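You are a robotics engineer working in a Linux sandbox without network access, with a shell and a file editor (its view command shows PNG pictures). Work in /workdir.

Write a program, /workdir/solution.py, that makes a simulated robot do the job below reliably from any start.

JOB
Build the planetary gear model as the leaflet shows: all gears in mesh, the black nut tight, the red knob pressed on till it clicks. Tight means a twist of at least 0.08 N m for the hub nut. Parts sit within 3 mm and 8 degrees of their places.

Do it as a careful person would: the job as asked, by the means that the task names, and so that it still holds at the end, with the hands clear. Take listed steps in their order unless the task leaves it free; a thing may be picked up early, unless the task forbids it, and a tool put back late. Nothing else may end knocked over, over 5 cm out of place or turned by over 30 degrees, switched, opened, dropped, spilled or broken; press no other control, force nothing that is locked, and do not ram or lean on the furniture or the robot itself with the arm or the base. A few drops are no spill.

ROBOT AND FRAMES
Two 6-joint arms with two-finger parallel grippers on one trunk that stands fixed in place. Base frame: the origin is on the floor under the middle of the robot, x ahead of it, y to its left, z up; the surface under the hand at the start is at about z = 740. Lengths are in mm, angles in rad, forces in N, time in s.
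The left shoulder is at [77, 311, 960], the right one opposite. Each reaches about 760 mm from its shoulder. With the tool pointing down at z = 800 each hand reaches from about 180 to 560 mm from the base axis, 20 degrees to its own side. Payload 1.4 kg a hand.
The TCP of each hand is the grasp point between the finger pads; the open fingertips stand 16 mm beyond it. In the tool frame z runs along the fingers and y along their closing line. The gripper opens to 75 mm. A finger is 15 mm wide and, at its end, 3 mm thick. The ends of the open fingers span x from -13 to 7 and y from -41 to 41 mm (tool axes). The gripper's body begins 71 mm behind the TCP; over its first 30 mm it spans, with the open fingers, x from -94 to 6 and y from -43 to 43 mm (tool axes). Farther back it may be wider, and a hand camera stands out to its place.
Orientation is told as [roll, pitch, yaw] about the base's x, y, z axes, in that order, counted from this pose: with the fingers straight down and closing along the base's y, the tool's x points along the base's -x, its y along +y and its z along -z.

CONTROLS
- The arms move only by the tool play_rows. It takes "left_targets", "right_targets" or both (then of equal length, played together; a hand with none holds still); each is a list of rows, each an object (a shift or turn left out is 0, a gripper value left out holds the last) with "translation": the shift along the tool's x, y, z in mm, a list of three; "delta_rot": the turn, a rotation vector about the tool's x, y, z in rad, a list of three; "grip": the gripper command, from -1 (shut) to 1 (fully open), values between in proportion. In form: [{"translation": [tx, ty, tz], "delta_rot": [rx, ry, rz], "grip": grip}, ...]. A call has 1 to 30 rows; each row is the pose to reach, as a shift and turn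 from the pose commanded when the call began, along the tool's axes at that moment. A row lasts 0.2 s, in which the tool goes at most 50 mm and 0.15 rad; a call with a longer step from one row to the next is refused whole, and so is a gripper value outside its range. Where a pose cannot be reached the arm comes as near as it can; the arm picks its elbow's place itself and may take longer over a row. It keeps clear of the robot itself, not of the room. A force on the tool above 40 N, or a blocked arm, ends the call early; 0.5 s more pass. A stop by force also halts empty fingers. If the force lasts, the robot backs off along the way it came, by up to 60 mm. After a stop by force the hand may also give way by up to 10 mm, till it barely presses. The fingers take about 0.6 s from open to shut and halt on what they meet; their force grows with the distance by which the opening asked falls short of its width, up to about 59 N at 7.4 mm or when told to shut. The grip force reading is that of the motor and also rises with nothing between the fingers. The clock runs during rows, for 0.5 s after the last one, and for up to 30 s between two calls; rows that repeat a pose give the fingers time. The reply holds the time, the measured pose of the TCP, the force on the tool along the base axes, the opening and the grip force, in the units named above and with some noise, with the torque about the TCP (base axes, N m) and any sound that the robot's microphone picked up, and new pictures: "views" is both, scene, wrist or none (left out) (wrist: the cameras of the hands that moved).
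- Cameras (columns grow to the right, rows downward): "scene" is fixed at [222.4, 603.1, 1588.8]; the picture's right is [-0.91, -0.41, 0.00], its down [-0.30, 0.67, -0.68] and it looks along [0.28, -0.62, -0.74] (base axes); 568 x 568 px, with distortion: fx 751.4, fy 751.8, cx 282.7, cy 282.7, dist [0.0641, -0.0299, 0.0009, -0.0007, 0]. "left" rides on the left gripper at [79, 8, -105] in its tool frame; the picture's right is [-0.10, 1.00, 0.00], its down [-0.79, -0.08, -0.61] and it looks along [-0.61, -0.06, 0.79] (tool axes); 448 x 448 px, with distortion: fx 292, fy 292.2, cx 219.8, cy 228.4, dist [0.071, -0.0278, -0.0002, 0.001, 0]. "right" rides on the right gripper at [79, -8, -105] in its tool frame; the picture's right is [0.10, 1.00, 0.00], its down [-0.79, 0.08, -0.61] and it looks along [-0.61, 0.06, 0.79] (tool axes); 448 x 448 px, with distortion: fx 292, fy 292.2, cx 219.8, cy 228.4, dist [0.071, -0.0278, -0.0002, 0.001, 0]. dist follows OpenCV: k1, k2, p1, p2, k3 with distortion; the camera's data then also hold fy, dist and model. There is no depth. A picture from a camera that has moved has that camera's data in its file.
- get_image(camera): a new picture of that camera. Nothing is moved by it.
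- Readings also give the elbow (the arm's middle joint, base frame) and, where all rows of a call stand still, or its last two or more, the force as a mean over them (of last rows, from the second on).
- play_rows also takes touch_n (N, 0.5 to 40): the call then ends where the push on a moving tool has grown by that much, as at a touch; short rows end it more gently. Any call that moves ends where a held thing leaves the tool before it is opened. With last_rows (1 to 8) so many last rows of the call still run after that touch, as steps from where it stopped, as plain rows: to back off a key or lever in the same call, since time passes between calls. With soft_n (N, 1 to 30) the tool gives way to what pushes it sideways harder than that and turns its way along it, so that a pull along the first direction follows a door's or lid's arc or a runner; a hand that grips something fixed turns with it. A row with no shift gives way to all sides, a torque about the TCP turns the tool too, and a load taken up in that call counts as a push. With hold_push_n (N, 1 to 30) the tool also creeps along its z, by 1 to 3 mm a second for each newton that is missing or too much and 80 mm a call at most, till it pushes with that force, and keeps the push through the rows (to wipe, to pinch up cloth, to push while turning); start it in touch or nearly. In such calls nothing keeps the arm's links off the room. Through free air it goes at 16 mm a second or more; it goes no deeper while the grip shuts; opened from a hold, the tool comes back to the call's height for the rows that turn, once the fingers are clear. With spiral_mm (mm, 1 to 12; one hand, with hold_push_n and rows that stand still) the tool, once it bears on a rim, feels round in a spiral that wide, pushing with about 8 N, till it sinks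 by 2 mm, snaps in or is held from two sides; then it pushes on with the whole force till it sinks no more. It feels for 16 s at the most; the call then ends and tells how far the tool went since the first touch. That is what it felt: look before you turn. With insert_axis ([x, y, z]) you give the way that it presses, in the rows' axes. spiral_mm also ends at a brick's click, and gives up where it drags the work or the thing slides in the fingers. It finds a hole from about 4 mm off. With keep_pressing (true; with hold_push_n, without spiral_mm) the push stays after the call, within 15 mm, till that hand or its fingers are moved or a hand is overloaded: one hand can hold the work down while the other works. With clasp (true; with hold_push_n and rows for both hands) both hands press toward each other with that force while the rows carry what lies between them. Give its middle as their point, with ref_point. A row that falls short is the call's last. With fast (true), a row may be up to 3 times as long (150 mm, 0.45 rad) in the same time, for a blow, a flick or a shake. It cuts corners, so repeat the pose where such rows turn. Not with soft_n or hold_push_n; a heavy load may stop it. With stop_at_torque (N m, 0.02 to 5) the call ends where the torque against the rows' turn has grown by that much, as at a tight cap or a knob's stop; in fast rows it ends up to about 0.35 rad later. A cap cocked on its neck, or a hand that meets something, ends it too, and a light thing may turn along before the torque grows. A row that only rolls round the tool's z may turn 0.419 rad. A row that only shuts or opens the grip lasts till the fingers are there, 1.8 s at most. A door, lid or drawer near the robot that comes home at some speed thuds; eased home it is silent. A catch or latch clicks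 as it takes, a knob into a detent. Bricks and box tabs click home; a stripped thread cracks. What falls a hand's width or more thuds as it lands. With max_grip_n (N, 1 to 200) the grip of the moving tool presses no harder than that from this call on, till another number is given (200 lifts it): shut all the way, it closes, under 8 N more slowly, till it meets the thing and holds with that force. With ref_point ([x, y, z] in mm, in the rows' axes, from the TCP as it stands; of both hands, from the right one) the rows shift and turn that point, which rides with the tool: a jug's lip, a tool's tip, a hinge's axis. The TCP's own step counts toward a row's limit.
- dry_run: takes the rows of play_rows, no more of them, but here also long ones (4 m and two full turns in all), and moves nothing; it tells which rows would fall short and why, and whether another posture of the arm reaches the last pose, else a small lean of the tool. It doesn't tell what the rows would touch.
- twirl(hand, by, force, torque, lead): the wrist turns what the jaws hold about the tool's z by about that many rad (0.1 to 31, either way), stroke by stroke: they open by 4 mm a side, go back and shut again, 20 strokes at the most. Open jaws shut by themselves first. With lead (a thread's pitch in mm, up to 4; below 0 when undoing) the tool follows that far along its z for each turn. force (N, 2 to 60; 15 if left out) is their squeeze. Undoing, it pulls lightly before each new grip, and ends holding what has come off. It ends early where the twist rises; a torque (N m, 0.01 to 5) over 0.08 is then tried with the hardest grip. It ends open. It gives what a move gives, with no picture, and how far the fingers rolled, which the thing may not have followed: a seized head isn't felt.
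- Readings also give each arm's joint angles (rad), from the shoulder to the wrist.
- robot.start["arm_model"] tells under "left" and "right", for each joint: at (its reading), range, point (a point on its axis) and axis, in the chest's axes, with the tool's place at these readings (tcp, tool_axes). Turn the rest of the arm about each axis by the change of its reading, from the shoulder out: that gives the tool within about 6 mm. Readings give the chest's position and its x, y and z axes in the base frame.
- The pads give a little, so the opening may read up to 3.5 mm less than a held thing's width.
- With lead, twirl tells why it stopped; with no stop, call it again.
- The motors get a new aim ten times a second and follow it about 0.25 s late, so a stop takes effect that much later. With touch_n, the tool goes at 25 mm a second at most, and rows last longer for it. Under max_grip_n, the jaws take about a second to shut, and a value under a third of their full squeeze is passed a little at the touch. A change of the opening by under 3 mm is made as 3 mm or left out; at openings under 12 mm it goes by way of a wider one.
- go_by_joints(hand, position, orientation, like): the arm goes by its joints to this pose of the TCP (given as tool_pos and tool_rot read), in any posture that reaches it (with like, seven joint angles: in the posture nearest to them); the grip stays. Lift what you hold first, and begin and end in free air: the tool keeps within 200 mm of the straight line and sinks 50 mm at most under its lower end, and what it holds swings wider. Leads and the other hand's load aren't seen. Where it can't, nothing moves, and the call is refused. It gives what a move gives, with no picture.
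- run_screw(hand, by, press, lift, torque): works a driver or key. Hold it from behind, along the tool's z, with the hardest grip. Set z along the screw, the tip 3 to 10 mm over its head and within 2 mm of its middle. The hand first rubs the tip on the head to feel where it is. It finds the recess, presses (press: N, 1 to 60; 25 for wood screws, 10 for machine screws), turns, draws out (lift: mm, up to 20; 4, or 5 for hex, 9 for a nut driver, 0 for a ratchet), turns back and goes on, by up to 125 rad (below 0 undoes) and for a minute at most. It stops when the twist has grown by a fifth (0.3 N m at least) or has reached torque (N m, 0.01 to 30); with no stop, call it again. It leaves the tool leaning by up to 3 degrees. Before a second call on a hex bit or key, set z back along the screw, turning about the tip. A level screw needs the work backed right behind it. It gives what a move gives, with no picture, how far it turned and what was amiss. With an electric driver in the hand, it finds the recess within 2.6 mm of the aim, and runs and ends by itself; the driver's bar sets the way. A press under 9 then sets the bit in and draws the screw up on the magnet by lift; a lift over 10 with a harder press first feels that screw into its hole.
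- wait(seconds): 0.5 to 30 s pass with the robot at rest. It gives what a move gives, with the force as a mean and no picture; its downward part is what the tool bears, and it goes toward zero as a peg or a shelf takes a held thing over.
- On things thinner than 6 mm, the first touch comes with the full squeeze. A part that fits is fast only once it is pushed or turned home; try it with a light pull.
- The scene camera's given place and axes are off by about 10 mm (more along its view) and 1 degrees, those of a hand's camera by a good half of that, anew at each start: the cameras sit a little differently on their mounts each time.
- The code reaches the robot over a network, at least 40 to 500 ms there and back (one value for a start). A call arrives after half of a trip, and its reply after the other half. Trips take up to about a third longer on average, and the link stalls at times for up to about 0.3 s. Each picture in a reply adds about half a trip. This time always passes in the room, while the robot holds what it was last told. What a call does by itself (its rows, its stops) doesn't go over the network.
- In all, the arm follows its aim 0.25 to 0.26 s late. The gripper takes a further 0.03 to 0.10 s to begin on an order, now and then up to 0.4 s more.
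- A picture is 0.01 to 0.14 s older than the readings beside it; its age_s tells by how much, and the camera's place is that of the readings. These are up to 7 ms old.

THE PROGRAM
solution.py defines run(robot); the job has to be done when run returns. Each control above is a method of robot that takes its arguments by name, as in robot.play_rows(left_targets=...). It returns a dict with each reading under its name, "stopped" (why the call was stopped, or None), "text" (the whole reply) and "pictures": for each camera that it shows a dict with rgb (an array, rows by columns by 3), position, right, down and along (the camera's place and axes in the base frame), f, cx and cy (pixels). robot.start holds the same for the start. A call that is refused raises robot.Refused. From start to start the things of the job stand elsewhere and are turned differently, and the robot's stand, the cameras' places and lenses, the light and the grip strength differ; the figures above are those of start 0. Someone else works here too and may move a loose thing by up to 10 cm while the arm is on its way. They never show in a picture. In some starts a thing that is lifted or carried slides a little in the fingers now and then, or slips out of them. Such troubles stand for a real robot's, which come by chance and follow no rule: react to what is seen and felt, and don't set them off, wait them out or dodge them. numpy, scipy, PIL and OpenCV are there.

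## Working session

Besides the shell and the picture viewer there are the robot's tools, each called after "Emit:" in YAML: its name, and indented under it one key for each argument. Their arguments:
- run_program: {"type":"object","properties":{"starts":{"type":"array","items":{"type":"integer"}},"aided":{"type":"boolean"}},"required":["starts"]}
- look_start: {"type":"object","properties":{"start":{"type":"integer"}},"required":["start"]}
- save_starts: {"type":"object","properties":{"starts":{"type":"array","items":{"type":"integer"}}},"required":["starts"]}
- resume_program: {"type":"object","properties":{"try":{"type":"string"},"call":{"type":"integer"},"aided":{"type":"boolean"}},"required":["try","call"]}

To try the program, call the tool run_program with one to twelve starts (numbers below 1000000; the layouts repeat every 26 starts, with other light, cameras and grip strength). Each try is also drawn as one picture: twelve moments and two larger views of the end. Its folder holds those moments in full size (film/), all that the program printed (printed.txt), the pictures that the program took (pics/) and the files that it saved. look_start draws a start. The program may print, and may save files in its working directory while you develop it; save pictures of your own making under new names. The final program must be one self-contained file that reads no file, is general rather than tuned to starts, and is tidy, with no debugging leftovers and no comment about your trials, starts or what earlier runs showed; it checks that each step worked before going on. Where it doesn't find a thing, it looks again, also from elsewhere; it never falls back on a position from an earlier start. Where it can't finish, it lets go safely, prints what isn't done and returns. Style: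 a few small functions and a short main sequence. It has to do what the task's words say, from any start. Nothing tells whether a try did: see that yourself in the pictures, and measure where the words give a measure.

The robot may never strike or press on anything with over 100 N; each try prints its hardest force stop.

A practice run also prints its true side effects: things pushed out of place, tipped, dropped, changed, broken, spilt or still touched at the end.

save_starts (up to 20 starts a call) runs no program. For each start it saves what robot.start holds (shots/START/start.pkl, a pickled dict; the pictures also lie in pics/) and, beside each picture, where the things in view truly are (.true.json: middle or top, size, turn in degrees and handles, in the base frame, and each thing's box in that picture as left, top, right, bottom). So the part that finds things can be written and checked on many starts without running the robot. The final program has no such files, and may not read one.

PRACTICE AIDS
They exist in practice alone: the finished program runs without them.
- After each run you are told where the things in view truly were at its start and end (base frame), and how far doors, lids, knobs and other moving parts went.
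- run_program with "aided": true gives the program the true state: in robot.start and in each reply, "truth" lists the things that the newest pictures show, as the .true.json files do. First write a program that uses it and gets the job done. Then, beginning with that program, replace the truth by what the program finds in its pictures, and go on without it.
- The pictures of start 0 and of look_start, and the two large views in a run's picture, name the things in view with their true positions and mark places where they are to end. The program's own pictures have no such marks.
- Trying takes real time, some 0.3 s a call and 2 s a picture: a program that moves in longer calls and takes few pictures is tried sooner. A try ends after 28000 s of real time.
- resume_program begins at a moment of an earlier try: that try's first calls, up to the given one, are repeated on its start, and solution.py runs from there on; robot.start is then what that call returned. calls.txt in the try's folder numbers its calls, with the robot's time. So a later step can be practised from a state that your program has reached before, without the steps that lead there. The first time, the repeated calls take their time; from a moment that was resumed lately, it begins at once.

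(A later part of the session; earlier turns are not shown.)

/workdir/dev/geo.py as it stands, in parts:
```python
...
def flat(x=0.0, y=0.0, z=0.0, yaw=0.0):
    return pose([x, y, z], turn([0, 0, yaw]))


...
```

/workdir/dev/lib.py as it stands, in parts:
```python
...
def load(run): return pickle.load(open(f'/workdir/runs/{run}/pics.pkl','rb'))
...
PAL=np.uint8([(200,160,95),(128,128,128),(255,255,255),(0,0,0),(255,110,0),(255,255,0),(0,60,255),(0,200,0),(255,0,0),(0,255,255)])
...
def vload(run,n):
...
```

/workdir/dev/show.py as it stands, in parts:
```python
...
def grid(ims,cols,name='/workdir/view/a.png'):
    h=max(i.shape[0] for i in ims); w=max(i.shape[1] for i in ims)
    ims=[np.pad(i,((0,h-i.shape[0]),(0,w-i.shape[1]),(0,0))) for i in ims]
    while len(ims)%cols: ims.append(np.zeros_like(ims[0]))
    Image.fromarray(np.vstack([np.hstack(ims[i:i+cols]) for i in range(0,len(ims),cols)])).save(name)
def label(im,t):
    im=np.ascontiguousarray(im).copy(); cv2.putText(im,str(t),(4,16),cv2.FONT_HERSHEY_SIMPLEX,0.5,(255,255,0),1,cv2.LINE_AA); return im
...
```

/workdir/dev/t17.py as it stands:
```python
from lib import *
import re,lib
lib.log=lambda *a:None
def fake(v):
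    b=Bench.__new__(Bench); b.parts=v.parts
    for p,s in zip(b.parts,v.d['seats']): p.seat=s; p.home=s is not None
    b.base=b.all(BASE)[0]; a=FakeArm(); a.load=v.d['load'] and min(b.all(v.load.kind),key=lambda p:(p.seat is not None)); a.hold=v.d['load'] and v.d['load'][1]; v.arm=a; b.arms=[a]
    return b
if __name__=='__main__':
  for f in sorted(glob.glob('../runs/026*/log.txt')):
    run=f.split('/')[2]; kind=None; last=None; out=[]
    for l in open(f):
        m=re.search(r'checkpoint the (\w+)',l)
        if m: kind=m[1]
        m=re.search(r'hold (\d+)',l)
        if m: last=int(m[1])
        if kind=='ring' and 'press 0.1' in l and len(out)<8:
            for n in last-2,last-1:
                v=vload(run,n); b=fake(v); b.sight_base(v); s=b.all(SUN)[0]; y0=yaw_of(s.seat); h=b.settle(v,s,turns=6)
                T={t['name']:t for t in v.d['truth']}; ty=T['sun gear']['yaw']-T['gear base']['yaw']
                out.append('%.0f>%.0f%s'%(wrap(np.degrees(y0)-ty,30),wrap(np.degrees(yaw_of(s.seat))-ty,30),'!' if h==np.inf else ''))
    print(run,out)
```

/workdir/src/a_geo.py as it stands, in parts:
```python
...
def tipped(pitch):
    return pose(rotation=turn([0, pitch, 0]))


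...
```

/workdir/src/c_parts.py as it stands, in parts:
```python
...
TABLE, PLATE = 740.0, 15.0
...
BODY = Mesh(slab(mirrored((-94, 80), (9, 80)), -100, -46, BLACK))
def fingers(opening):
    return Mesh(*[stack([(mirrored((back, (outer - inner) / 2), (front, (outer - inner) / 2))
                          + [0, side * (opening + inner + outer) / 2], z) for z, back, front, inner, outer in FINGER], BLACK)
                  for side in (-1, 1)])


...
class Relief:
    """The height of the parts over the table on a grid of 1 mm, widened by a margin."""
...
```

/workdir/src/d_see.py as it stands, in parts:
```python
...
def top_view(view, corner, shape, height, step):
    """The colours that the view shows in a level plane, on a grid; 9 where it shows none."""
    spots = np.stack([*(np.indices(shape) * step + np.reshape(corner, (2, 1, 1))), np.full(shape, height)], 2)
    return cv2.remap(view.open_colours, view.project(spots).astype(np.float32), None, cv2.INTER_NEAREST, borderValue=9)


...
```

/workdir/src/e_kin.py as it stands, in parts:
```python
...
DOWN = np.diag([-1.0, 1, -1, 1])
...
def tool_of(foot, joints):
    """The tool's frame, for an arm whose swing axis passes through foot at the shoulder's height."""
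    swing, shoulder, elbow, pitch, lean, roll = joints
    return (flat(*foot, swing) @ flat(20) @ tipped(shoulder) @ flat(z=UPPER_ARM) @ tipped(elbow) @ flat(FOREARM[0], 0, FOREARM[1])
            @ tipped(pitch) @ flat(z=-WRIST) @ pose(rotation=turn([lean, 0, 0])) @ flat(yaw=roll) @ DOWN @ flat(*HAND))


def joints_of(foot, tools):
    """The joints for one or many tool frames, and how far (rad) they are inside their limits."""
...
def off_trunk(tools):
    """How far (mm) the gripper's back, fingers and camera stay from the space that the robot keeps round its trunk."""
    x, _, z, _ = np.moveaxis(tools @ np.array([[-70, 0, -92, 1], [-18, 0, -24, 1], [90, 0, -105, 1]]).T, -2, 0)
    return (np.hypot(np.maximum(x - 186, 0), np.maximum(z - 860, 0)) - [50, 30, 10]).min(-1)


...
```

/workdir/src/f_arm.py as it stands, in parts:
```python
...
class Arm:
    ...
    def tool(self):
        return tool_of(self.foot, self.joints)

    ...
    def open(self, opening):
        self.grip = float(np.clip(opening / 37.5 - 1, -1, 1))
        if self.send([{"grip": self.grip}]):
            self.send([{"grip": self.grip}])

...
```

View /workdir/view/a.png

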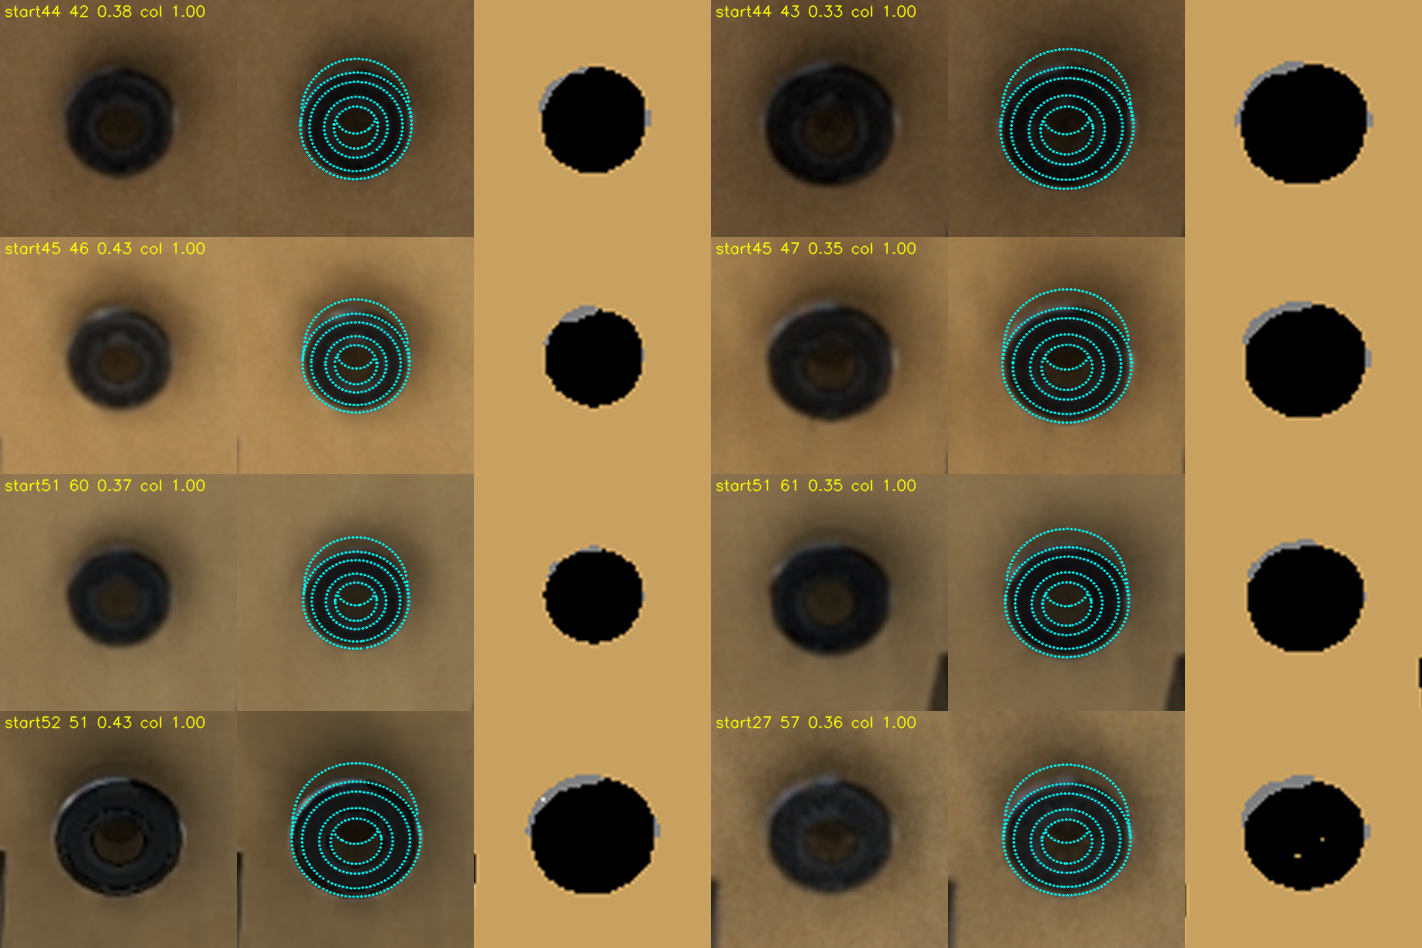

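```bash
cd /workdir; grep -E "calibrated|fingers" runs/027_start47/log.txt | cut -c1-330; awk '$1>=540 && $1<=760' runs/027_start47/log.txt | grep -E " base |press|settle|plan" | cut -c1-190 | head -70; echo ...; awk '$1>=1500 && $1<=1700' runs/027_start47/log.txt | cut -c1-190
```

```text
  40 c32   fingers [11.1  4.  -3.3] 0.5901848189632477
  40 c32   fingers [-8.5 -2.5  7.3] 0.5353533471964257
 131 c64   calibrated 0.61 2.2 [array([  -1.4,    0.4,   -2.5, -100.6,  -11. ,  -45.2,   -0.3,    0.1,   -0. ,   -1.3,   -5.7,    0.1,   -0.4,   -1.1,   -0.2]), array([  2.9,   4.9,   2.4,  26.3, -32.1,  24.8,   0. ,  -0. ,   0.3,  -4.1,  -6.8,  -0. ,   0.4,   0.8,  -3.1])] TRUE-me [ 2.  -0.2 -1. ] foot [740.0, 804.0] tilt 0 yaw
 254 c109  calibrated 3.38 2.5 [array([   2.7,    5.2,    0.6, -113.1,  -12.8,  -48.2,   -0. ,    0.2,    0.3,   -1. ,  -10.5,   -0.5,   -0.7,   -1.1,   -2.7]), array([  1.5,   5.5,   1.7,  26.7, -32. ,  27.1,   0.1,  -0.1,   0.2,  -5.2,  -7.3,   0.1,   0.6,   0.9,  -3.2])] TRUE-me [ 5.3 -0.2  5. ] foot [739.0, 817.0] tilt 5 yaw
1543 c695  MISHAP Mishap('the fingers missed the crank') 
 550 c238    base 71 [ 3.6 -3.9  2.5  0.  -0.  -0.5] 0.38
 552 c240    base 72 [-0.3 -0.   0.4  0.  -0.   0.2] 0.38
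 555 c242    base 73 [ 1.2 -0.3  1.  -0.   0.   0.5] 0.37
 560 c244    base 74 [ 0.2 -0.  -1.2 -0.  -0.  -0.8] 0.33
 560 c244    base 74 [ 0.1 -0.1 -1.  -0.  -0.  -0.8] 0.33
 560 c244     press 0.1 [-1.1 -0.  27.   0.1  0.2  0.7] TRUE-me [2.4 0.5 0.6] foot [788.0, 796.0] tilt 2 yaw -151.0
 567 c246    base 75 [-0.  -0.1  0.4  0.   0.   0. ] 0.35
 567 c246    base 75 [-0.  -0.1  0.5  0.   0.   0. ] 0.35
 567 c246     press 0.25 [-0.3  0.2 21.3  1.4  0.5 -0.7] TRUE-me [ 2.7  1.5 -0.1] foot [782.0, 790.0] tilt 1 yaw -152.0
 573 c248    base 76 [ 0.3 -0.6  1.4  0.  -0.  -0.3] 0.35
 573 c248    base 76 [ 0.4 -0.6  1.3  0.  -0.  -0.1] 0.35
 573 c248     press 0.45 [-2.1  1.2  2.3  1.1  0.7 -0.3] TRUE-me [2.  0.9 0.5] foot [766.0, 773.0] tilt 0 yaw -152.0
 580 c250    base 77 [-0.2 -0.2 -0.  -0.  -0.   0.1] 0.34
 580 c250    base 77 [ 0.7 -0.8 -1.  -0.   0.   1.1] 0.38
 580 c250     press 0.7 [-2.3  2.1  2.   0.9  0.6 -1.8] TRUE-me [2.  1.2 1.8] foot [765.0, 772.0] tilt 0 yaw -153.0
 585 c254    base 78 [-1.4  1.1  0.6  0.  -0.   0. ] 0.37
 585 c254    settle 78 bearing [-0.7 -0.5 -1.6  0.3 -0.4  1.8] 0.56 col 1.00 TRUE-me [2.  2.5 4.8] foot [765.0, 772.0] tilt 0 yaw -152.0
 585 c254  checkpoint the planet put on
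 585 c254  plan planet right final cost 0.40 tilt 0.00 rolls [-1.0, -0.7]
 593 c259    notice planet ['0.51', '0.51']
 593 c259    noticed 79 planet [ 486.1 -171.7  751.1] [-8.5  1.4  3.1] TRUE-me [11.9 -1.3 -3.1] foot [740.0, 755.0] tilt 0 yaw -156.0
 593 c259  plan planet right final cost 0.41 tilt 0.01 rolls [-0.3, -0.7]
 599 c262    notice planet ['0.53', '0.53']
 599 c262    noticed 80 planet [ 485.4 -172.   751.3] [-0.8 -0.3  0.2] TRUE-me [12.6 -1.  -3.3] foot [740.0, 755.0] tilt 0 yaw -156.0
 617 c270    base 81 [-4.4  2.2 -2.8  0.   0.   1.9] 0.34
 617 c270    base 81 [-4.7  2.4 -3.   0.  -0.   2.1] 0.34
 621 c272    base 82 [-1.4 -0.5 -1.7  0.   0.   0.6] 0.35
 621 c272    base 82 [-1.5 -2.1 -2.8  0.  -0.  -0.4] 0.35
 626 c274    base 83 [-0.   1.   1.   0.   0.   0.8] 0.34
 626 c274    base 83 [-0.1 -2.3 -1.7 -0.   0.  -1.2] 0.37
 626 c274     press 0.1 [-0.4  2.7 24.7  0.4  0.   1.4] TRUE-me [ 3.2  0.9 -0.5] foot [780.0, 796.0] tilt 1 yaw 136.0
 633 c276    base 84 [ 0.3  0.1  0.4  0.  -0.   0.4] 0.35
 633 c276    base 84 [ 0.5  2.5  1.9  0.  -0.   2.2] 0.37
 633 c276     press 0.25 [-1.3  0.2 22.3  1.7 -0.1 -2.4] TRUE-me [ 2.4  1.7 -0. ] foot [779.0, 797.0] tilt 2 yaw 134.0
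 640 c278    base 85 [ 0.7  0.7  0.5  0.   0.  -0.6] 0.36
 640 c278    base 85 [ 0.9  0.4  0.1  0.   0.  -0.5] 0.36
 640 c278     press 0.45 [-1.   0.  22.3  1.6 -0.2  0.4] TRUE-me [ 2.4  1.4 -0.1] foot [779.0, 797.0] tilt 2 yaw 136.0
 647 c280    base 86 [-0.1  0.9  1.  -0.  -0.   0. ] 0.35
 647 c280    base 86 [-0.2  0.6  0.6  0.  -0.  -0.2] 0.34
 647 c280     press 0.7 [ 0.1 -0.7 21.3  1.1 -0.3 -0.1] TRUE-me [ 2.4  1.2 -0. ] foot [779.0, 797.0] tilt 2 yaw 136.0
 654 c285    base 87 [ 1.3  1.9  1.7 -0.   0.  -0.4] 0.35
 654 c285    base 87 [ 1.3  1.7  1.6 -0.   0.  -0.5] 0.35
 658 c287    base 88 [-0.8 -0.2 -0.5 -0.  -0.   0.6] 0.35
 658 c287    base 88 [-1.1 -4.2 -4.2 -0.  -0.  -1.8] 0.35
 662 c289    base 89 [-0.3 -0.5 -0.6  0.  -0.   0. ] 0.35
 662 c289    base 89 [ 0.  -3.7 -3.5 -0.  -0.  -2.2] 0.33
 662 c289     press 0.1 [-0.1  0.6 21.   0.   0.   0. ] TRUE-me [ 2.2  0.8 -0.2] foot [780.0, 796.0] tilt 0 yaw 136.0
 669 c291    base 90 [ 0.6 -1.2 -0.9 -0.   0.  -0.3] 0.34
 669 c291    base 90 [ 0.4 -1.5 -1.5  0.   0.  -0.3] 0.34
 669 c291     press 0.25 [ 0.4  1.8 22.3  1.3 -0.6 -0. ] TRUE-me [2.6 1.2 0. ] foot [779.0, 796.0] tilt 2 yaw 136.0
 676 c293    base 91 [-0.1  0.1  0.5  0.   0.  -0.3] 0.35
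 676 c293    base 91 [-0.1  0.1  0.4  0.   0.  -0.3] 0.36
 676 c293     press 0.45 [ 1.6  1.1 21.7  1.5 -0.4 -0.2] TRUE-me [2.7 1.7 0.2] foot [779.0, 797.0] tilt 2 yaw 135.0
 683 c295    base 92 [ 0.6  0.2  0.3 -0.   0.  -0.2] 0.35
 683 c295    base 92 [ 0.4  0.  -0.1 -0.   0.  -0.1] 0.36
 683 c295     press 0.7 [ 1.7  1.1 21.8  0.9 -0.7 -0.2] TRUE-me [2.3 1.6 0.1] foot [779.0, 796.0] tilt 2 yaw 135.0
 690 c300    base 93 [ 1.1  2.4  2.6 -0.   0.  -0.1] 0.36
 694 c302    base 94 [-0.5 -1.  -1.5  0.  -0.  -0. ] 0.34
 694 c302    base 94 [-0.8 -4.3 -4.8  0.  -0.  -2.2] 0.36
 699 c304    base 95 [-0.2  2.4  2.   0.   0.   2.1] 0.34
 699 c304    base 95 [-0.5 -0.7 -0.2  0.   0.  -0. ] 0.37
 699 c304     press 0.1 [ 0.1  1.2 24.4  0.5 -0.2  0.4] TRUE-me [ 2.3  1.2 -0.2] foot [780.0, 796.0] tilt 1 yaw 133.0
 706 c306    base 96 [0.5 0.4 0.5 0.  0.  0.4] 0.36
 706 c306    base 96 [0.3 2.9 2.5 0.  0.  2.1] 0.35
 706 c306     press 0.25 [ 0.2  0.5 23.7  1.3 -0.5 -0.8] TRUE-me [2.5 1.8 0. ] foot [779.0, 797.0] tilt 2 yaw 133.0
 713 c308    base 97 [0.8 2.4 1.6 0.  0.  1.6] 0.35
 713 c308    base 97 [0.7 2.4 1.6 0.  0.  1.7] 0.35
 713 c308     press 0.45 [-0.6 -1.3 21.9  1.6 -0.5 -1.9] TRUE-me [2.7 1.8 0.2] foot [779.0, 797.0] tilt 2 yaw 133.0
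 720 c310    base 98 [ 0.6  0.8  0.6 -0.   0.  -0.1] 0.35
 720 c310    base 98 [ 0.6  0.6  0.4 -0.   0.  -0.2] 0.35
...
1500 c673    hold 198 [-0.  -0.  -0.2 -0.1  0.2 -0.2] 0.62
1500 c673    base 198 [-0.4  0.4 -0.6  0.   0.   0. ] 0.55
1500 c673     press 0.25 [-0.2 -0.2  0.1  0.2  0.2 -0.4] TRUE-me [-1.7 13.2  1.2] foot [770.0, 780.0] tilt 0 yaw 23.0
1507 c675    hold 199 [-0.   0.   0.  -0.1  0.3 -0.3] 0.61
1507 c675    base 199 [-0.  -0.3 -0.2 -0.  -0.  -0. ] 0.53
1507 c675     press 0.45 [ 0.   0.   0.   0.1  0.3 -0.2] TRUE-me [-1.9 13.2  1.4] foot [770.0, 779.0] tilt 0 yaw 23.0
1512 c679    base 200 [-1.   0.6  0.2  0.  -0.   0.1] 0.56
1512 c679    settle 200 keeper [ 0.6 -0.1 -0.1  0.1  0.4 -0.2] 0.62 col 0.88 TRUE-me [-1.4 12.7  1.3] foot [770.0, 780.0] tilt 0 yaw 23.0
1512 c679  checkpoint the crank put on
1517 c682    base 201 [ 0.3  0.6  0.4 -0.   0.1 -0. ] 0.62
1517 c682    settle 201 sun [0.2 0.1 0.2 0.2 0.2 4.5] 0.37 col 0.57 TRUE-me [ 3.6 -0.  -0.3] foot [754.0, 791.0] tilt 0 yaw 41.0
1517 c682  plan crank right final cost 2.47 tilt 0.25 rolls [-0.0, 0.1]
1524 c686    notice crank ['0.63', '0.64']
1524 c686    noticed 202 crank [ 509.9 -474.3  752.6] [-12.4  -0.3   2.6] TRUE-me [15.1  0.3 -2.6] foot [740.0, 760.0] tilt 0 yaw 155.0
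1524 c686  plan crank right final cost 1.22 tilt 0.26 rolls [-0.1, 0.1]
1527 c689    notice crank ['0.55', '0.55']
1527 c689    noticed 203 crank [ 513.8 -474.   750.9] [ 4.   0.3 -1.7] TRUE-me [11.2  0.  -0.9] foot [740.0, 760.0] tilt 0 yaw 155.0
1531 c690     land [ 1.1  0.6 -1.1] [ 0.3 -0.1  0.1] [-0.2 -7.1  9.5 -2.6 -4.8 -0.1] [  0.3  -0.3 -12.8   9.4  -1.3   2.8]
1534 c691     sink [-1.1  1.4 -4.1] [-0.2  0.2 -0.2]
1537 c692     sink [ 0.1  0.8 -3.5] [-0.3  0.2  0.1]
1540 c693     sink [-0.7  0.8 -4.2] [0.1 0.1 0.1]
1541 c694     shut 21.4 26
1543 c695  MISHAP Mishap('the fingers missed the crank') 
1547 c698  checkpoint the crank put on
1550 c701    notice crank ['0.61']
1550 c701    noticed 204 crank [ 515.3 -472.7  750.2] [ 1.5  1.3 -0.7] TRUE-me [ 9.7  0.7 -0.2] foot [740.0, 760.0] tilt 0 yaw 155.0
1553 c704    base 205 [ 1.  -0.2 -0.2 -0.  -0.  -0. ] 0.64
1553 c704    settle 205 sun [0.2 0.1 0.2 0.1 0.3 0.4] 0.39 col 0.57 TRUE-me [ 2.6  0.2 -0. ] foot [754.0, 791.0] tilt 0 yaw 41.0
1553 c704  plan crank right final cost 2.26 tilt 0.26 rolls [-0.1, 0.1]
1560 c708    notice crank ['0.64', '0.64']
1560 c708    noticed 206 crank [ 511.1 -472.8  753. ] [-4.2 -0.1  2.8] TRUE-me [13.9  0.8 -3. ] foot [740.0, 760.0] tilt 0 yaw 155.0
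1560 c708  plan crank right final cost 1.21 tilt 0.26 rolls [-0.1, 0.1]
1563 c711    notice crank ['0.55', '0.55']
1563 c711    noticed 207 crank [ 513.8 -472.7  750.8] [ 2.7  0.1 -2.2] TRUE-me [11.2  0.7 -0.8] foot [740.0, 760.0] tilt 0 yaw 155.0
1567 c712     land [ 0.1  0.3 -3. ] [0.  0.3 0.2] [ -0.8 -11.3  10.6  -4.    0.2  -3.6] [  0.6   4.2 -17.1  11.   -1.4   4.3]
1570 c713     sink [ 0.4  1.  -3.4] [-0.1 -0.  -0.1]
1574 c714     sink [ 2.9 -0.6 -3.3] [-0.1 -0.8  0.1]
1577 c715     sink [ 1.7 -0.4 -3.3] [-0.1 -0.5 -0. ]
1579 c716     shut 21.8 26
1586 c720    hold 208 [ 0.5  0.  -1.3  0.2 -0.2  0.1] 0.53
1586 c720    base 208 [-0.4 -0.4  0.   0.  -0.  -0.1] 0.66
1586 c720    settle 208 sun [ 0.1  0.2 -0.  -0.4  0.3  0.2] 0.28 col 0.23 TRUE-me [3.1 0.3 0.2] foot [754.0, 791.0] tilt 0 yaw 41.0
1591 c721     land [0.1 1.2 1.9] [-0.4 -0.3 -0.3] [-4.6 11.2 -8.7  5.6  5.3  8. ] [  2.4  -0.3 -13.6   8.8  -3.5   1.1]
1591 c722    hold 209 [ 0.1 -0.  -0.1 -0.   0.   0.1] 0.54
1591 c722    base 209 [ 0.2 -0.5  1.4 -0.   0.  -0. ] 0.63
1591 c722    settle 209 sun [ 0.1  0.   0.1  0.4  0.2 -0.4] 0.28 col 0.24 TRUE-me [ 3.   1.2 -1.4] foot [754.0, 791.0] tilt 0 yaw 41.0
1596 c724    hold 210 [-0.   0.1 -0.1 -0.1 -0.2 -0.1] 0.54
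1596 c724    base 210 [ 0.  -0.1 -0.6 -0.  -0.1 -0. ] 0.60
1596 c724    settle 210 sun [0.2 0.1 0.4 0.1 1.  1. ] 0.31 col 0.45 TRUE-me [ 2.6  1.1 -1.1] foot [754.0, 791.0] tilt 0 yaw 41.0
1596 c724     press 0.1 [-1.1  0.5 -0.7  0.1 -0.5 -1. ] TRUE-me [ 2.7  1.1 -0.2] foot [781.0, 802.0] tilt 1 yaw 161.0
1603 c726    hold 211 [ 0.  -0.1 -0.   0.1  0.1  0. ] 0.52
1603 c726    base 211 [ 0.1 -0.1 -0.2  0.   0.  -0.1] 0.60
1603 c726    settle 211 sun [ 0.   0.1 -0.1 -0.   0.3 -1.5] 0.27 col 0.29 TRUE-me [ 2.9  1.2 -0.4] foot [754.0, 791.0] tilt 0 yaw 41.0
1603 c726     press 0.25 [ 0.7 -0.2 -0.4  0.   0.8 -0.5] TRUE-me [ 2.4  1.1 -0. ] foot [781.0, 802.0] tilt 1 yaw 162.0
1609 c730    base 212 [-0.6 -0.2 -0.4 -0.   0.  -0. ] 0.63
1609 c730    settle 212 sun [ 0.   0.1 -0.  -0.3  0.1 -1.3] 0.37 col 0.49 TRUE-me [ 3.5  1.3 -0. ] foot [754.0, 791.0] tilt 0 yaw 41.0
1609 c730    settle 212 crank [ 0.8 -0.   0.4 -0.9 -5.6 -0.3] 0.53 col 0.96 TRUE-me [3.6 1.2 1.2] foot [776.0, 803.0] tilt 6 yaw 161.0
1609 c730  checkpoint the nut put on
1609 c730  plan nut left [310. -80. 740.] cost 1.25 tilt 0.00 rolls [1.4, 0.2]
1620 c735    notice nut ['0.19', '0.27', '0.10']
1620 c735  MISHAP Mishap("the nut isn't where it was") 
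1625 c738  checkpoint the nut put on
1630 c741    notice nut ['0.15', '0.14']
1635 c746  spot nut [('0.60', array([569., 493.])), ('0.55', array([532., 496.])), ('0.53', array([817., 489.])), ('0.48', array([590., 567.])), ('0.47', array([608., 527.])), ('0.39', array
1640 c750    notice nut ['0.11', '0.13']
1643 c753    notice nut ['0.14', '0.18']
1648 c757    notice nut ['0.20', '0.08']
1685 c785  spot nut [('0.56', array([824., 495.])), ('0.53', array([527., 498.])), ('0.51', array([562., 531.])), ('0.41', array([478., 492.])), ('0.37', array([352., 496.]))]
1690 c788    notice nut ['0.21', '0.17']
1695 c792    notice nut ['0.15', '0.14']
1698 c795    notice nut ['0.11', '0.13']
1698 c795  MISHAP Mishap('the nut is nowhere to be seen') 
```

```bash
cd /workdir; for d in runs/02[67]_*; do echo -n "${d:5} "; grep -m1 "spot nut" $d/log.txt | sed 's/array//g; s/[()\x27]//g' | cut -c20-190; done; cd dev; cat > t20.py <<'E'
from t17 import *
ims=[]
for n in range(12):
    v=vload('027_start47',n); ims+=[label(cv2.resize(v.rgb,(300,300)),n)]
    if n in(0,5,6,7): ims+=[cv2.resize(PAL[v.colours],(300,300))]
grid(ims,4)
E
python t20.py
```

```text
026_start27  [0.78, [ 624., -168.], 0.77, [ 623., -170.], 0.76, [ 618., -163.], 0.64, [532., 497.], 0.57, [ 621., -174.], 0.52, [480., 492.]]
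026_start28  [0.80, [ 630., -389.], 0.78, [ 628., -387.], 0.63, [ 622., -376.], 0.56, [555., 546.], 0.54, [556., 545.], 0.49, [ 631., -387.]]
026_start31  [0.82, [ 438., -387.], 0.82, [ 438., -386.], 0.57, [583., 542.], 0.57, [581., 541.], 0.35, [357., 544.]]
026_start32  [0.87, [470.,   2.], 0.85, [470.,   6.], 0.85, [471.,   2.], 0.83, [471.,   6.]]
026_start33  [0.89, [469., -97.], 0.83, [470., -93.], 0.80, [473., -97.], 0.79, [469., -92.], 0.76, [468., -96.], 0.74, [473., -96.]]
026_start36  [0.84, [ 572., -211.], 0.81, [ 569., -219.], 0.73, [ 576., -210.], 0.54, [ 574., -211.], 0.45, [612., 597.]]
026_start38  [0.89, [ 413., -180.], 0.84, [ 401., -176.], 0.82, [ 406., -177.], 0.75, [ 411., -173.], 0.42, [511., 695.], 0.36, [669., 690.]]
026_start39  [0.84, [ 491., -210.], 0.78, [ 485., -206.], 0.78, [ 490., -206.], 0.75, [ 490., -206.], 0.47, [606., 594.]]
026_start40  [0.83, [372.,  25.], 0.78, [370.,  27.], 0.76, [371.,  25.], 0.67, [372.,  26.], 0.58, [369.,  26.], 0.56, [614., 592.]]
026_start41  [0.88, [550., -51.], 0.86, [549., -51.], 0.83, [550., -51.], 0.81, [551., -50.], 0.80, [546., -45.], 0.44, [550., -56.]]
026_start42  [0.82, [ 382., -322.], 0.81, [ 382., -323.], 0.77, [ 380., -327.], 0.67, [532., 494.], 0.53, [593., 541.], 0.45, [480., 486.]]
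026_start43  [0.82, [315.,  54.], 0.82, [327.,  50.], 0.79, [320.,  50.], 0.57, [329.,  51.], 0.56, [567., 543.], 0.55, [568., 542.]]
027_start44  [0.80, [ 523., -255.], 0.58, [ 523., -255.]]
027_start45  [0.76, [463., -50.], 0.75, [458., -51.], 0.75, [461., -48.], 0.66, [536., 496.], 0.66, [452., -54.], 0.59, [463., -45.]]
027_start46  [0.83, [ 428., -382.], 0.79, [ 434., -378.], 0.70, [ 435., -382.], 0.54, [544., 544.], 0.54, [544., 545.]]
027_start47  [0.59, [527., 497.], 0.54, [ 289., -390.], 0.50, [584., 544.], 0.50, [558., 525.], 0.38, [349., 496.]]
027_start48  [0.86, [ 550., -276.], 0.82, [ 554., -273.], 0.67, [ 558., -274.], 0.59, [ 551., -275.], 0.40, [633., 644.], 0.40, [533., 647.]]
027_start49  [0.85, [ 442., -157.], 0.80, [ 441., -151.], 0.77, [ 438., -153.], 0.66, [ 443., -156.], 0.54, [ 436., -152.], 0.47, [610., 594.]]
027_start50  [0.88, [447.,  -4.], 0.84, [445.,  -5.], 0.76, [444.,  -8.], 0.66, [445.,  -4.], 0.60, [442.,  -3.], 0.43, [621., 592.]]
027_start51  [0.77, [ 283., -218.], 0.65, [542., 499.], 0.51, [612., 552.], 0.45, [489., 494.], 0.36, [362., 496.]]
027_start52  [0.83, [ 350., -163.], 0.83, [ 350., -163.], 0.77, [ 349., -163.], 0.70, [ 347., -158.], 0.54, [566., 543.], 0.52, [ 350., -164.]]
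027_start55  [0.81, [ 398., -107.], 0.80, [ 398., -107.], 0.80, [ 396., -108.], 0.71, [ 395., -108.], 0.38, [ 394., -107.], 0.38, [670., 690.]]
027_start56  [0.84, [ 570., -233.], 0.70, [ 568., -233.], 0.70, [ 567., -241.], 0.41, [640., 640.], 0.41, [535., 645.]]
027_start60  [0.81, [ 449., -304.], 0.77, [ 450., -292.], 0.77, [ 451., -293.], 0.67, [538., 493.], 0.50, [597., 537.], 0.50, [483., 491.]]
```

View /workdir/view/a.png

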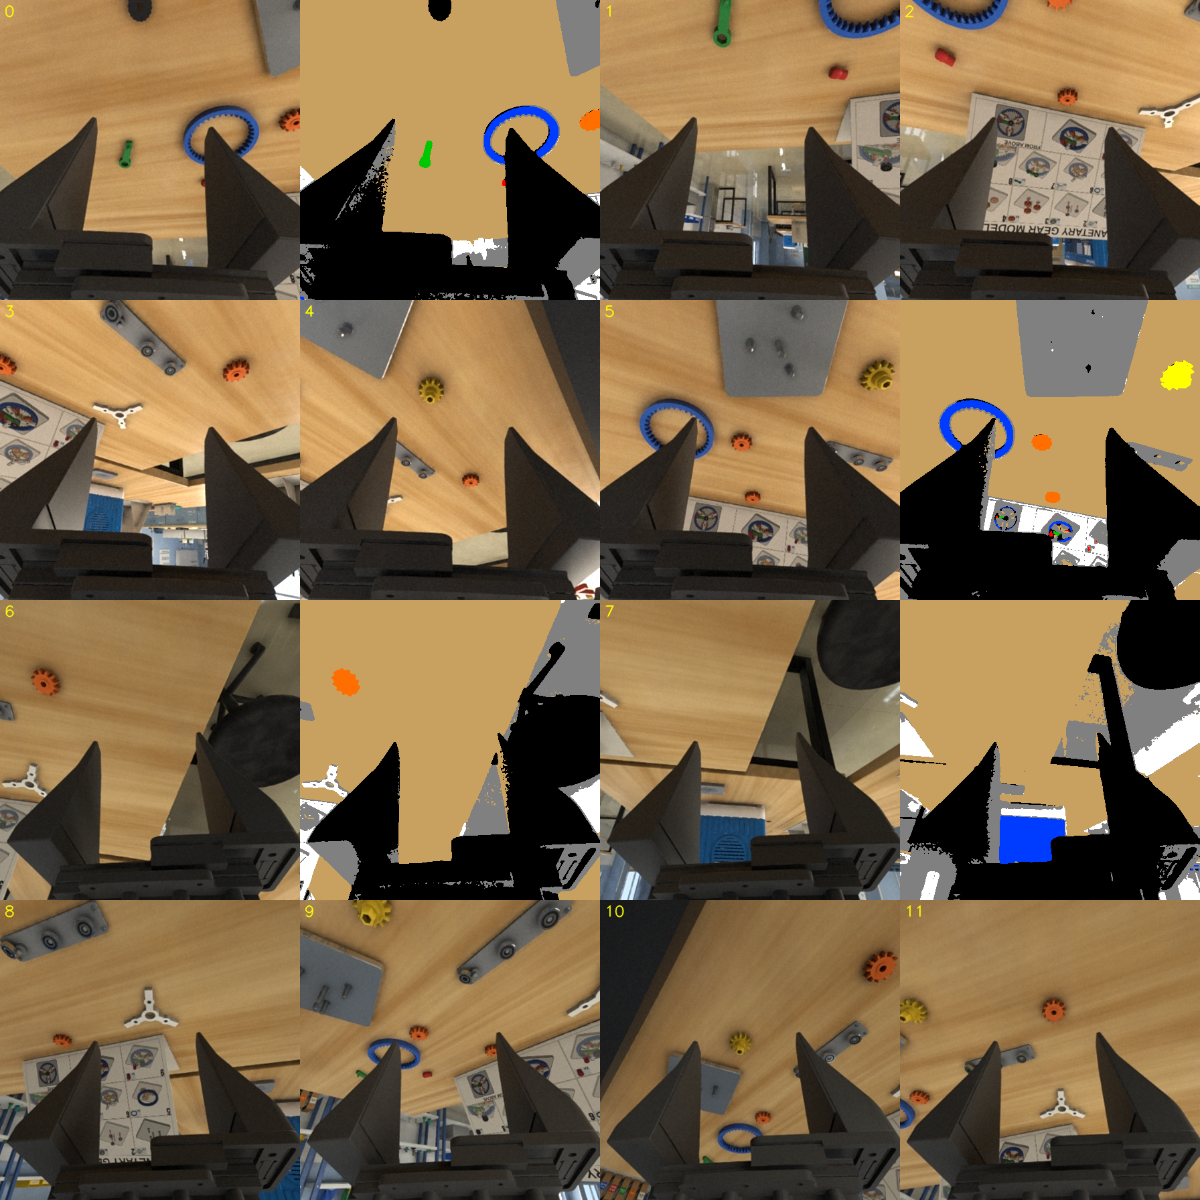

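```bash
cd /workdir/dev; cat > t21.py <<'E'
from t17 import *
ims=[]
for run in sorted(glob.glob('../runs/02[67]*')):
    run=run[8:]; d=pickle.load(open(sorted(glob.glob(f'../runs/{run}/c0*.pkl'))[1],'rb'))
    views=[vload(run,n) for n in range(12)]
    for v in views:
        a=[a for a in d['arms'] if a['side']==v.d['side']][0]; v.tool=tool_of(a['foot'],v.joints+a['offsets']); v.pose=v.tool@a['mount']; v.blockers=[(fingers(v.opening),v.tool),(BODY,v.tool)]
    col=np.array([top_view(v,Relief.CORNER,np.array(Relief.SHAPE)//4,TABLE,4) for v in views])
    cnt=np.array([(col==k).sum(0) for k in range(9)]); im=PAL[np.where(cnt.max(0)>0,cnt.argmax(0),9)].copy()
    cs=cv2.findContours(np.ascontiguousarray(d['table'][::4,::4]),cv2.RETR_EXTERNAL,cv2.CHAIN_APPROX_NONE)[0]; cv2.drawContours(im,cs,-1,(255,0,255),1)
    ims.append(label(im[::-1,::-1],run[4:]))
grid(ims,4)
E
python t21.py
```

```text
(no output)
```

View /workdir/view/a.png

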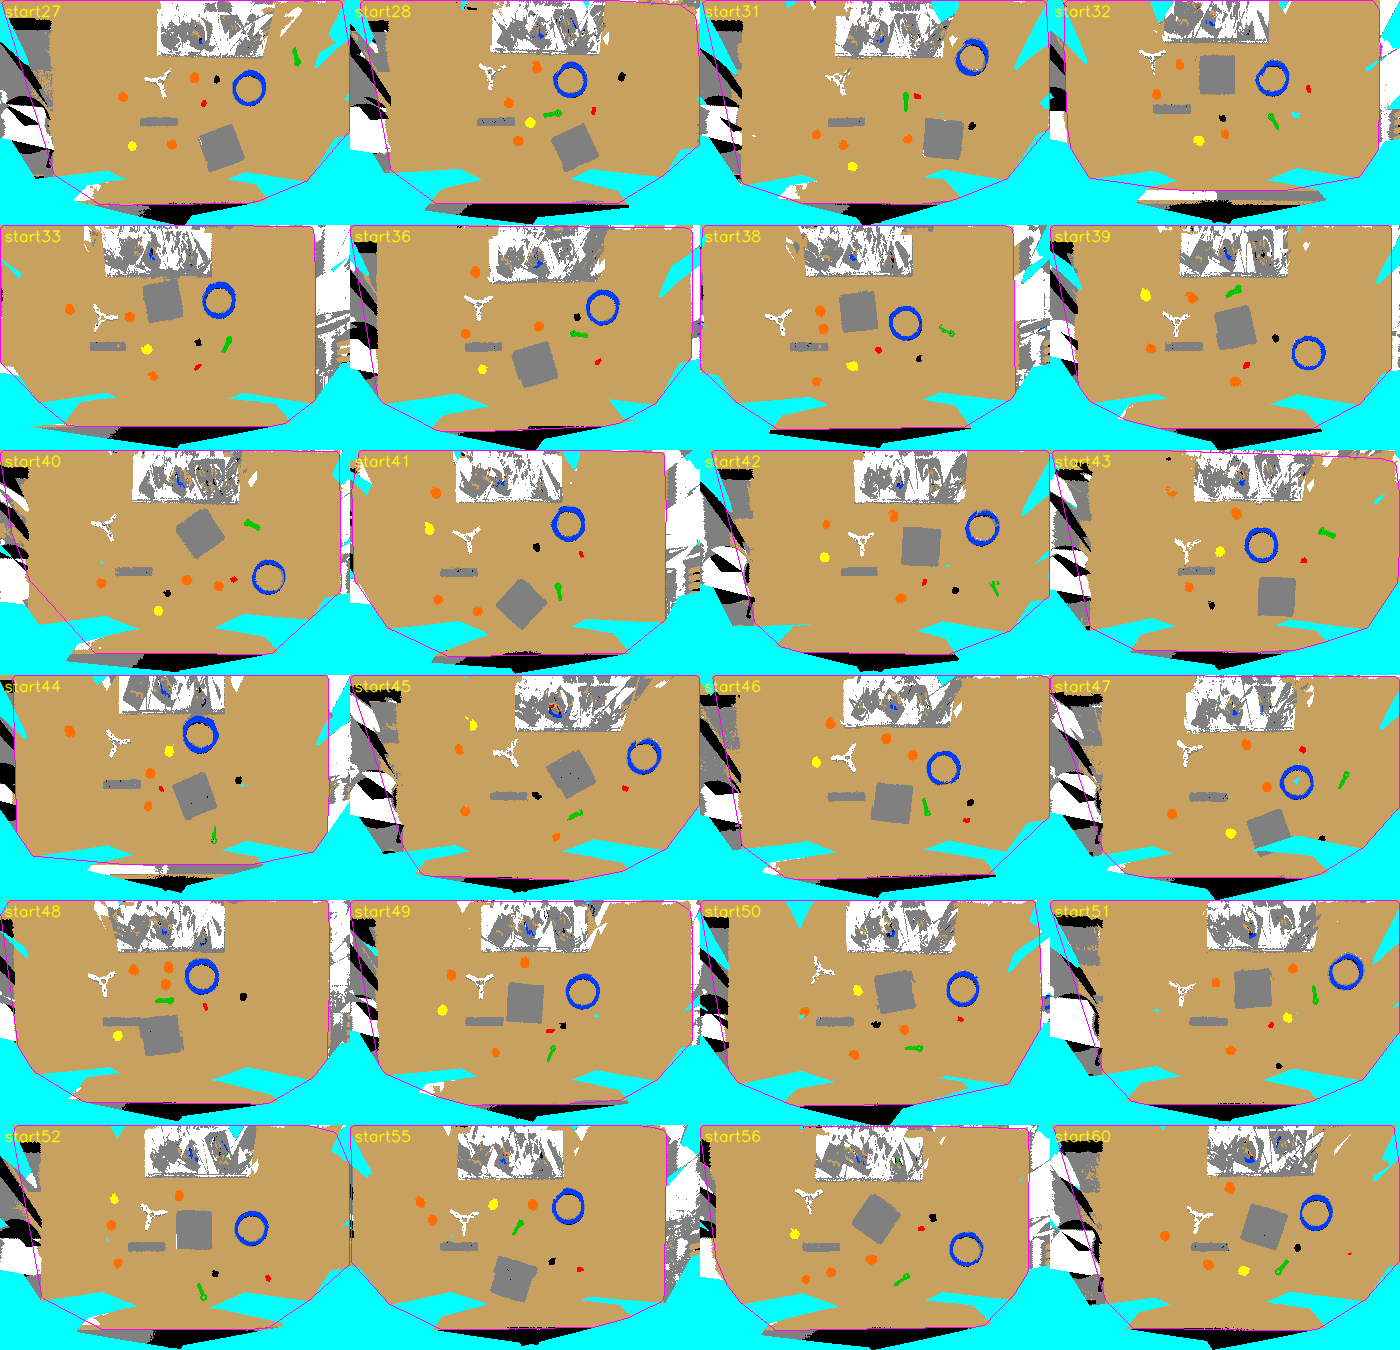

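```bash
cd /workdir/dev; cat > t22.py <<'E'
from t17 import *
run='027_start47'; d=pickle.load(open(sorted(glob.glob(f'../runs/{run}/c0*.pkl'))[1],'rb')); ims=[]
sets=[[(-0.25, 290, 0), (-0.25, 430, 0.4), (0.25, 430, 0.4), (0.7, 430, 0.4), (0.85, 300, 0), (0.3, 290, 0)],
 [(s,r,p) for r,p in ((260,-0.25),(350,0.1),(430,0.45)) for s in (-0.35,0.25,0.8)],
 [(s,r,p) for r,p in ((270,-0.2),(360,0.1),(450,0.4)) for s in (-0.3,0.25,0.8)]]
for S in sets:
    cnt=0
    for a,n in zip(d['arms'],(0,6)):
        for swing,reach,pitch in S:
            v=vload(run,n); v.tool=flat(*a['foot'][:2], 0, -a['sign'] * swing) @ flat(reach, 0, 950) @ tipped(-pitch) @ DOWN; v.pose=v.tool@a['mount']; v.blockers=[(fingers(v.opening),v.tool),(BODY,v.tool)]
            if n==0: print(swing,reach,pitch,joints_of(a['foot'],v.tool),off_trunk(v.tool))
            cnt=cnt+ndimage.binary_erosion(top_view(v,Relief.CORNER,np.array(Relief.SHAPE)//4,TABLE,4)<9,iterations=6,border_value=1)
    im=np.uint8([(255,0,0),(255,200,0),(150,220,0),(0,160,0)])[np.minimum(cnt,3)]; im[12::25]//=2; im[:,::25]//=2
    ims.append(cv2.resize(im[::-1,::-1],None,fx=2,fy=2,interpolation=0))
grid(ims,2)
E
python t22.py; for k in rack planet sun ring keeper crank knob; do echo -n "$k: "; for d in ../runs/02[67]_*; do grep -m1 "spot $k" $d/log.txt | sed 's/array//g; s/[()\x27]//g' | grep -oE "\[0\.[0-9]+" | tr -d '[' | tr '\n' ' '; done; echo; done
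```

```text
-0.25 290 0 (array([-0.25,  0.24,  0.11, -0.35, -0.  ,  0.  ]), 0.2536348399678461) 155.7285876729653
-0.25 430 0.4 (array([-0.25,  0.41, -0.11, -0.7 ,  0.  ,  0.  ]), 0.6045781577380929) 199.75456320168396
0.25 430 0.4 (array([ 0.25,  0.41, -0.11, -0.7 , -0.  , -0.  ]), 0.6045781577380929) 199.75456320168396
0.7 430 0.4 (array([ 0.7 ,  0.41, -0.11, -0.7 , -0.  ,  0.  ]), 0.6045781577380926) 162.6060819237904
0.85 300 0 (array([ 0.85,  0.28,  0.06, -0.34, -0.  ,  0.  ]), 0.24326375464123892) 97.94040432038939
0.3 290 0 (array([ 0.3 ,  0.24,  0.11, -0.35, -0.  ,  0.  ]), 0.2536348399678462) 152.44559261394866
-0.35 260 -0.25 (array([-0.35,  0.36,  0.03, -0.14,  0.  , -0.  ]), 0.040704876672667506) 127.87516481375707
0.25 260 -0.25 (array([ 0.25,  0.36,  0.03, -0.14, -0.  ,  0.  ]), 0.04070487667266767) 134.0423003950083
0.8 260 -0.25 (array([ 0.8 ,  0.36,  0.03, -0.14,  0.  , -0.  ]), 0.04070487667266773) 87.98249775757915
-0.35 350 0.1 (array([-0.35,  0.38, -0.08, -0.4 ,  0.  ,  0.  ]), 0.296669323844579) 193.21874542945116
0.25 350 0.1 (array([ 0.25,  0.38, -0.08, -0.4 , -0.  ,  0.  ]), 0.2966693238445791) 196.34512356231141
0.8 350 0.1 (array([ 0.8 ,  0.38, -0.08, -0.4 , -0.  , -0.  ]), 0.2966693238445791) 124.79249952309314
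-0.35 430 0.45 (array([-0.35,  0.36, -0.03, -0.78, -0.  , -0.  ]), 0.6845468378851832) 187.1222843093755
0.25 430 0.45 (array([ 0.25,  0.36, -0.03, -0.78, -0.  , -0.  ]), 0.6845468378851832) 193.27908513777874
0.8 430 0.45 (array([ 0.8 ,  0.36, -0.03, -0.78, -0.  , -0.  ]), 0.6845468378851832) 147.1046528696061
-0.3 270 -0.2 (array([-0.3 ,  0.35,  0.02, -0.17, -0.  ,  0.  ]), 0.07407722646422746) 138.3954120882032
0.25 270 -0.2 (array([ 0.25,  0.35,  0.02, -0.17, -0.  ,  0.  ]), 0.07407722646422749) 141.42185075805526
0.8 270 -0.2 (array([ 0.8 ,  0.35,  0.02, -0.17, -0.  ,  0.  ]), 0.07407722646422746) 91.59008044280924
-0.3 360 0.1 (array([-0.3 ,  0.42, -0.14, -0.38, -0.  ,  0.  ]), 0.2802115327159622) 199.11698397671316
0.25 360 0.1 (array([ 0.25,  0.42, -0.14, -0.38, -0.  , -0.  ]), 0.2802115327159622) 200.769836320081
0.8 360 0.1 (array([ 0.8 ,  0.42, -0.14, -0.38, -0.  , -0.  ]), 0.2802115327159622) 129.50698640114598
-0.3 450 0.4 (array([-0.3 ,  0.49, -0.23, -0.67, -0.  , -0.  ]), 0.5669500089108576) 210.34689783000064
0.25 450 0.4 (array([ 0.25,  0.49, -0.23, -0.67, -0.  , -0.  ]), 0.5669500089108573) 213.58037854490527
0.8 450 0.4 (array([ 0.8 ,  0.49, -0.23, -0.67,  0.  ,  0.  ]), 0.5669500089108573) 159.40695789630905
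rack: 0.86 0.87 0.85 0.79 0.86 0.77 0.87 0.87 0.87 0.86 0.87 0.87 0.76 0.88 0.87 0.83 0.80 0.89 0.84 0.88 0.89 0.86 0.86 0.88 
planet: 0.84 0.85 0.84 0.82 0.85 0.85 0.85 0.82 0.87 0.81 0.86 0.84 0.83 0.86 0.84 0.81 0.86 0.82 0.86 0.83 0.83 0.82 0.84 0.87 
sun: 0.78 0.83 0.83 0.83 0.85 0.83 0.81 0.82 0.80 0.80 0.81 0.82 0.83 0.82 0.82 0.80 0.83 0.81 0.84 0.78 0.81 0.80 0.74 0.86 
ring: 0.78 0.76 0.72 0.74 0.76 0.74 0.75 0.77 0.77 0.77 0.74 0.76 0.72 0.72 0.67 0.59 0.74 0.77 0.77 0.73 0.56 0.74 0.76 0.77 
keeper: 0.71 0.70 0.73 0.71 0.69 0.75 0.68 0.71 0.67 0.73 0.76 0.68 0.74 0.75 0.75 0.72 0.75 0.71 0.71 0.76 0.71 0.70 0.73 0.75 
crank: 0.72 0.79 0.81 0.81 0.80 0.78 0.68 0.79 0.82 0.81 0.82 0.81 0.82 0.79 0.84 0.79 0.77 0.86 0.80 0.79 0.83 0.79 0.82 0.84 
knob: 0.83 0.79 0.84 0.84 0.83 0.85 0.90 0.86 0.85 0.80 0.84 0.80 0.81 0.80 0.81 0.80 0.84 0.85 0.83 0.79 0.79 0.84 0.81 0.80 
```

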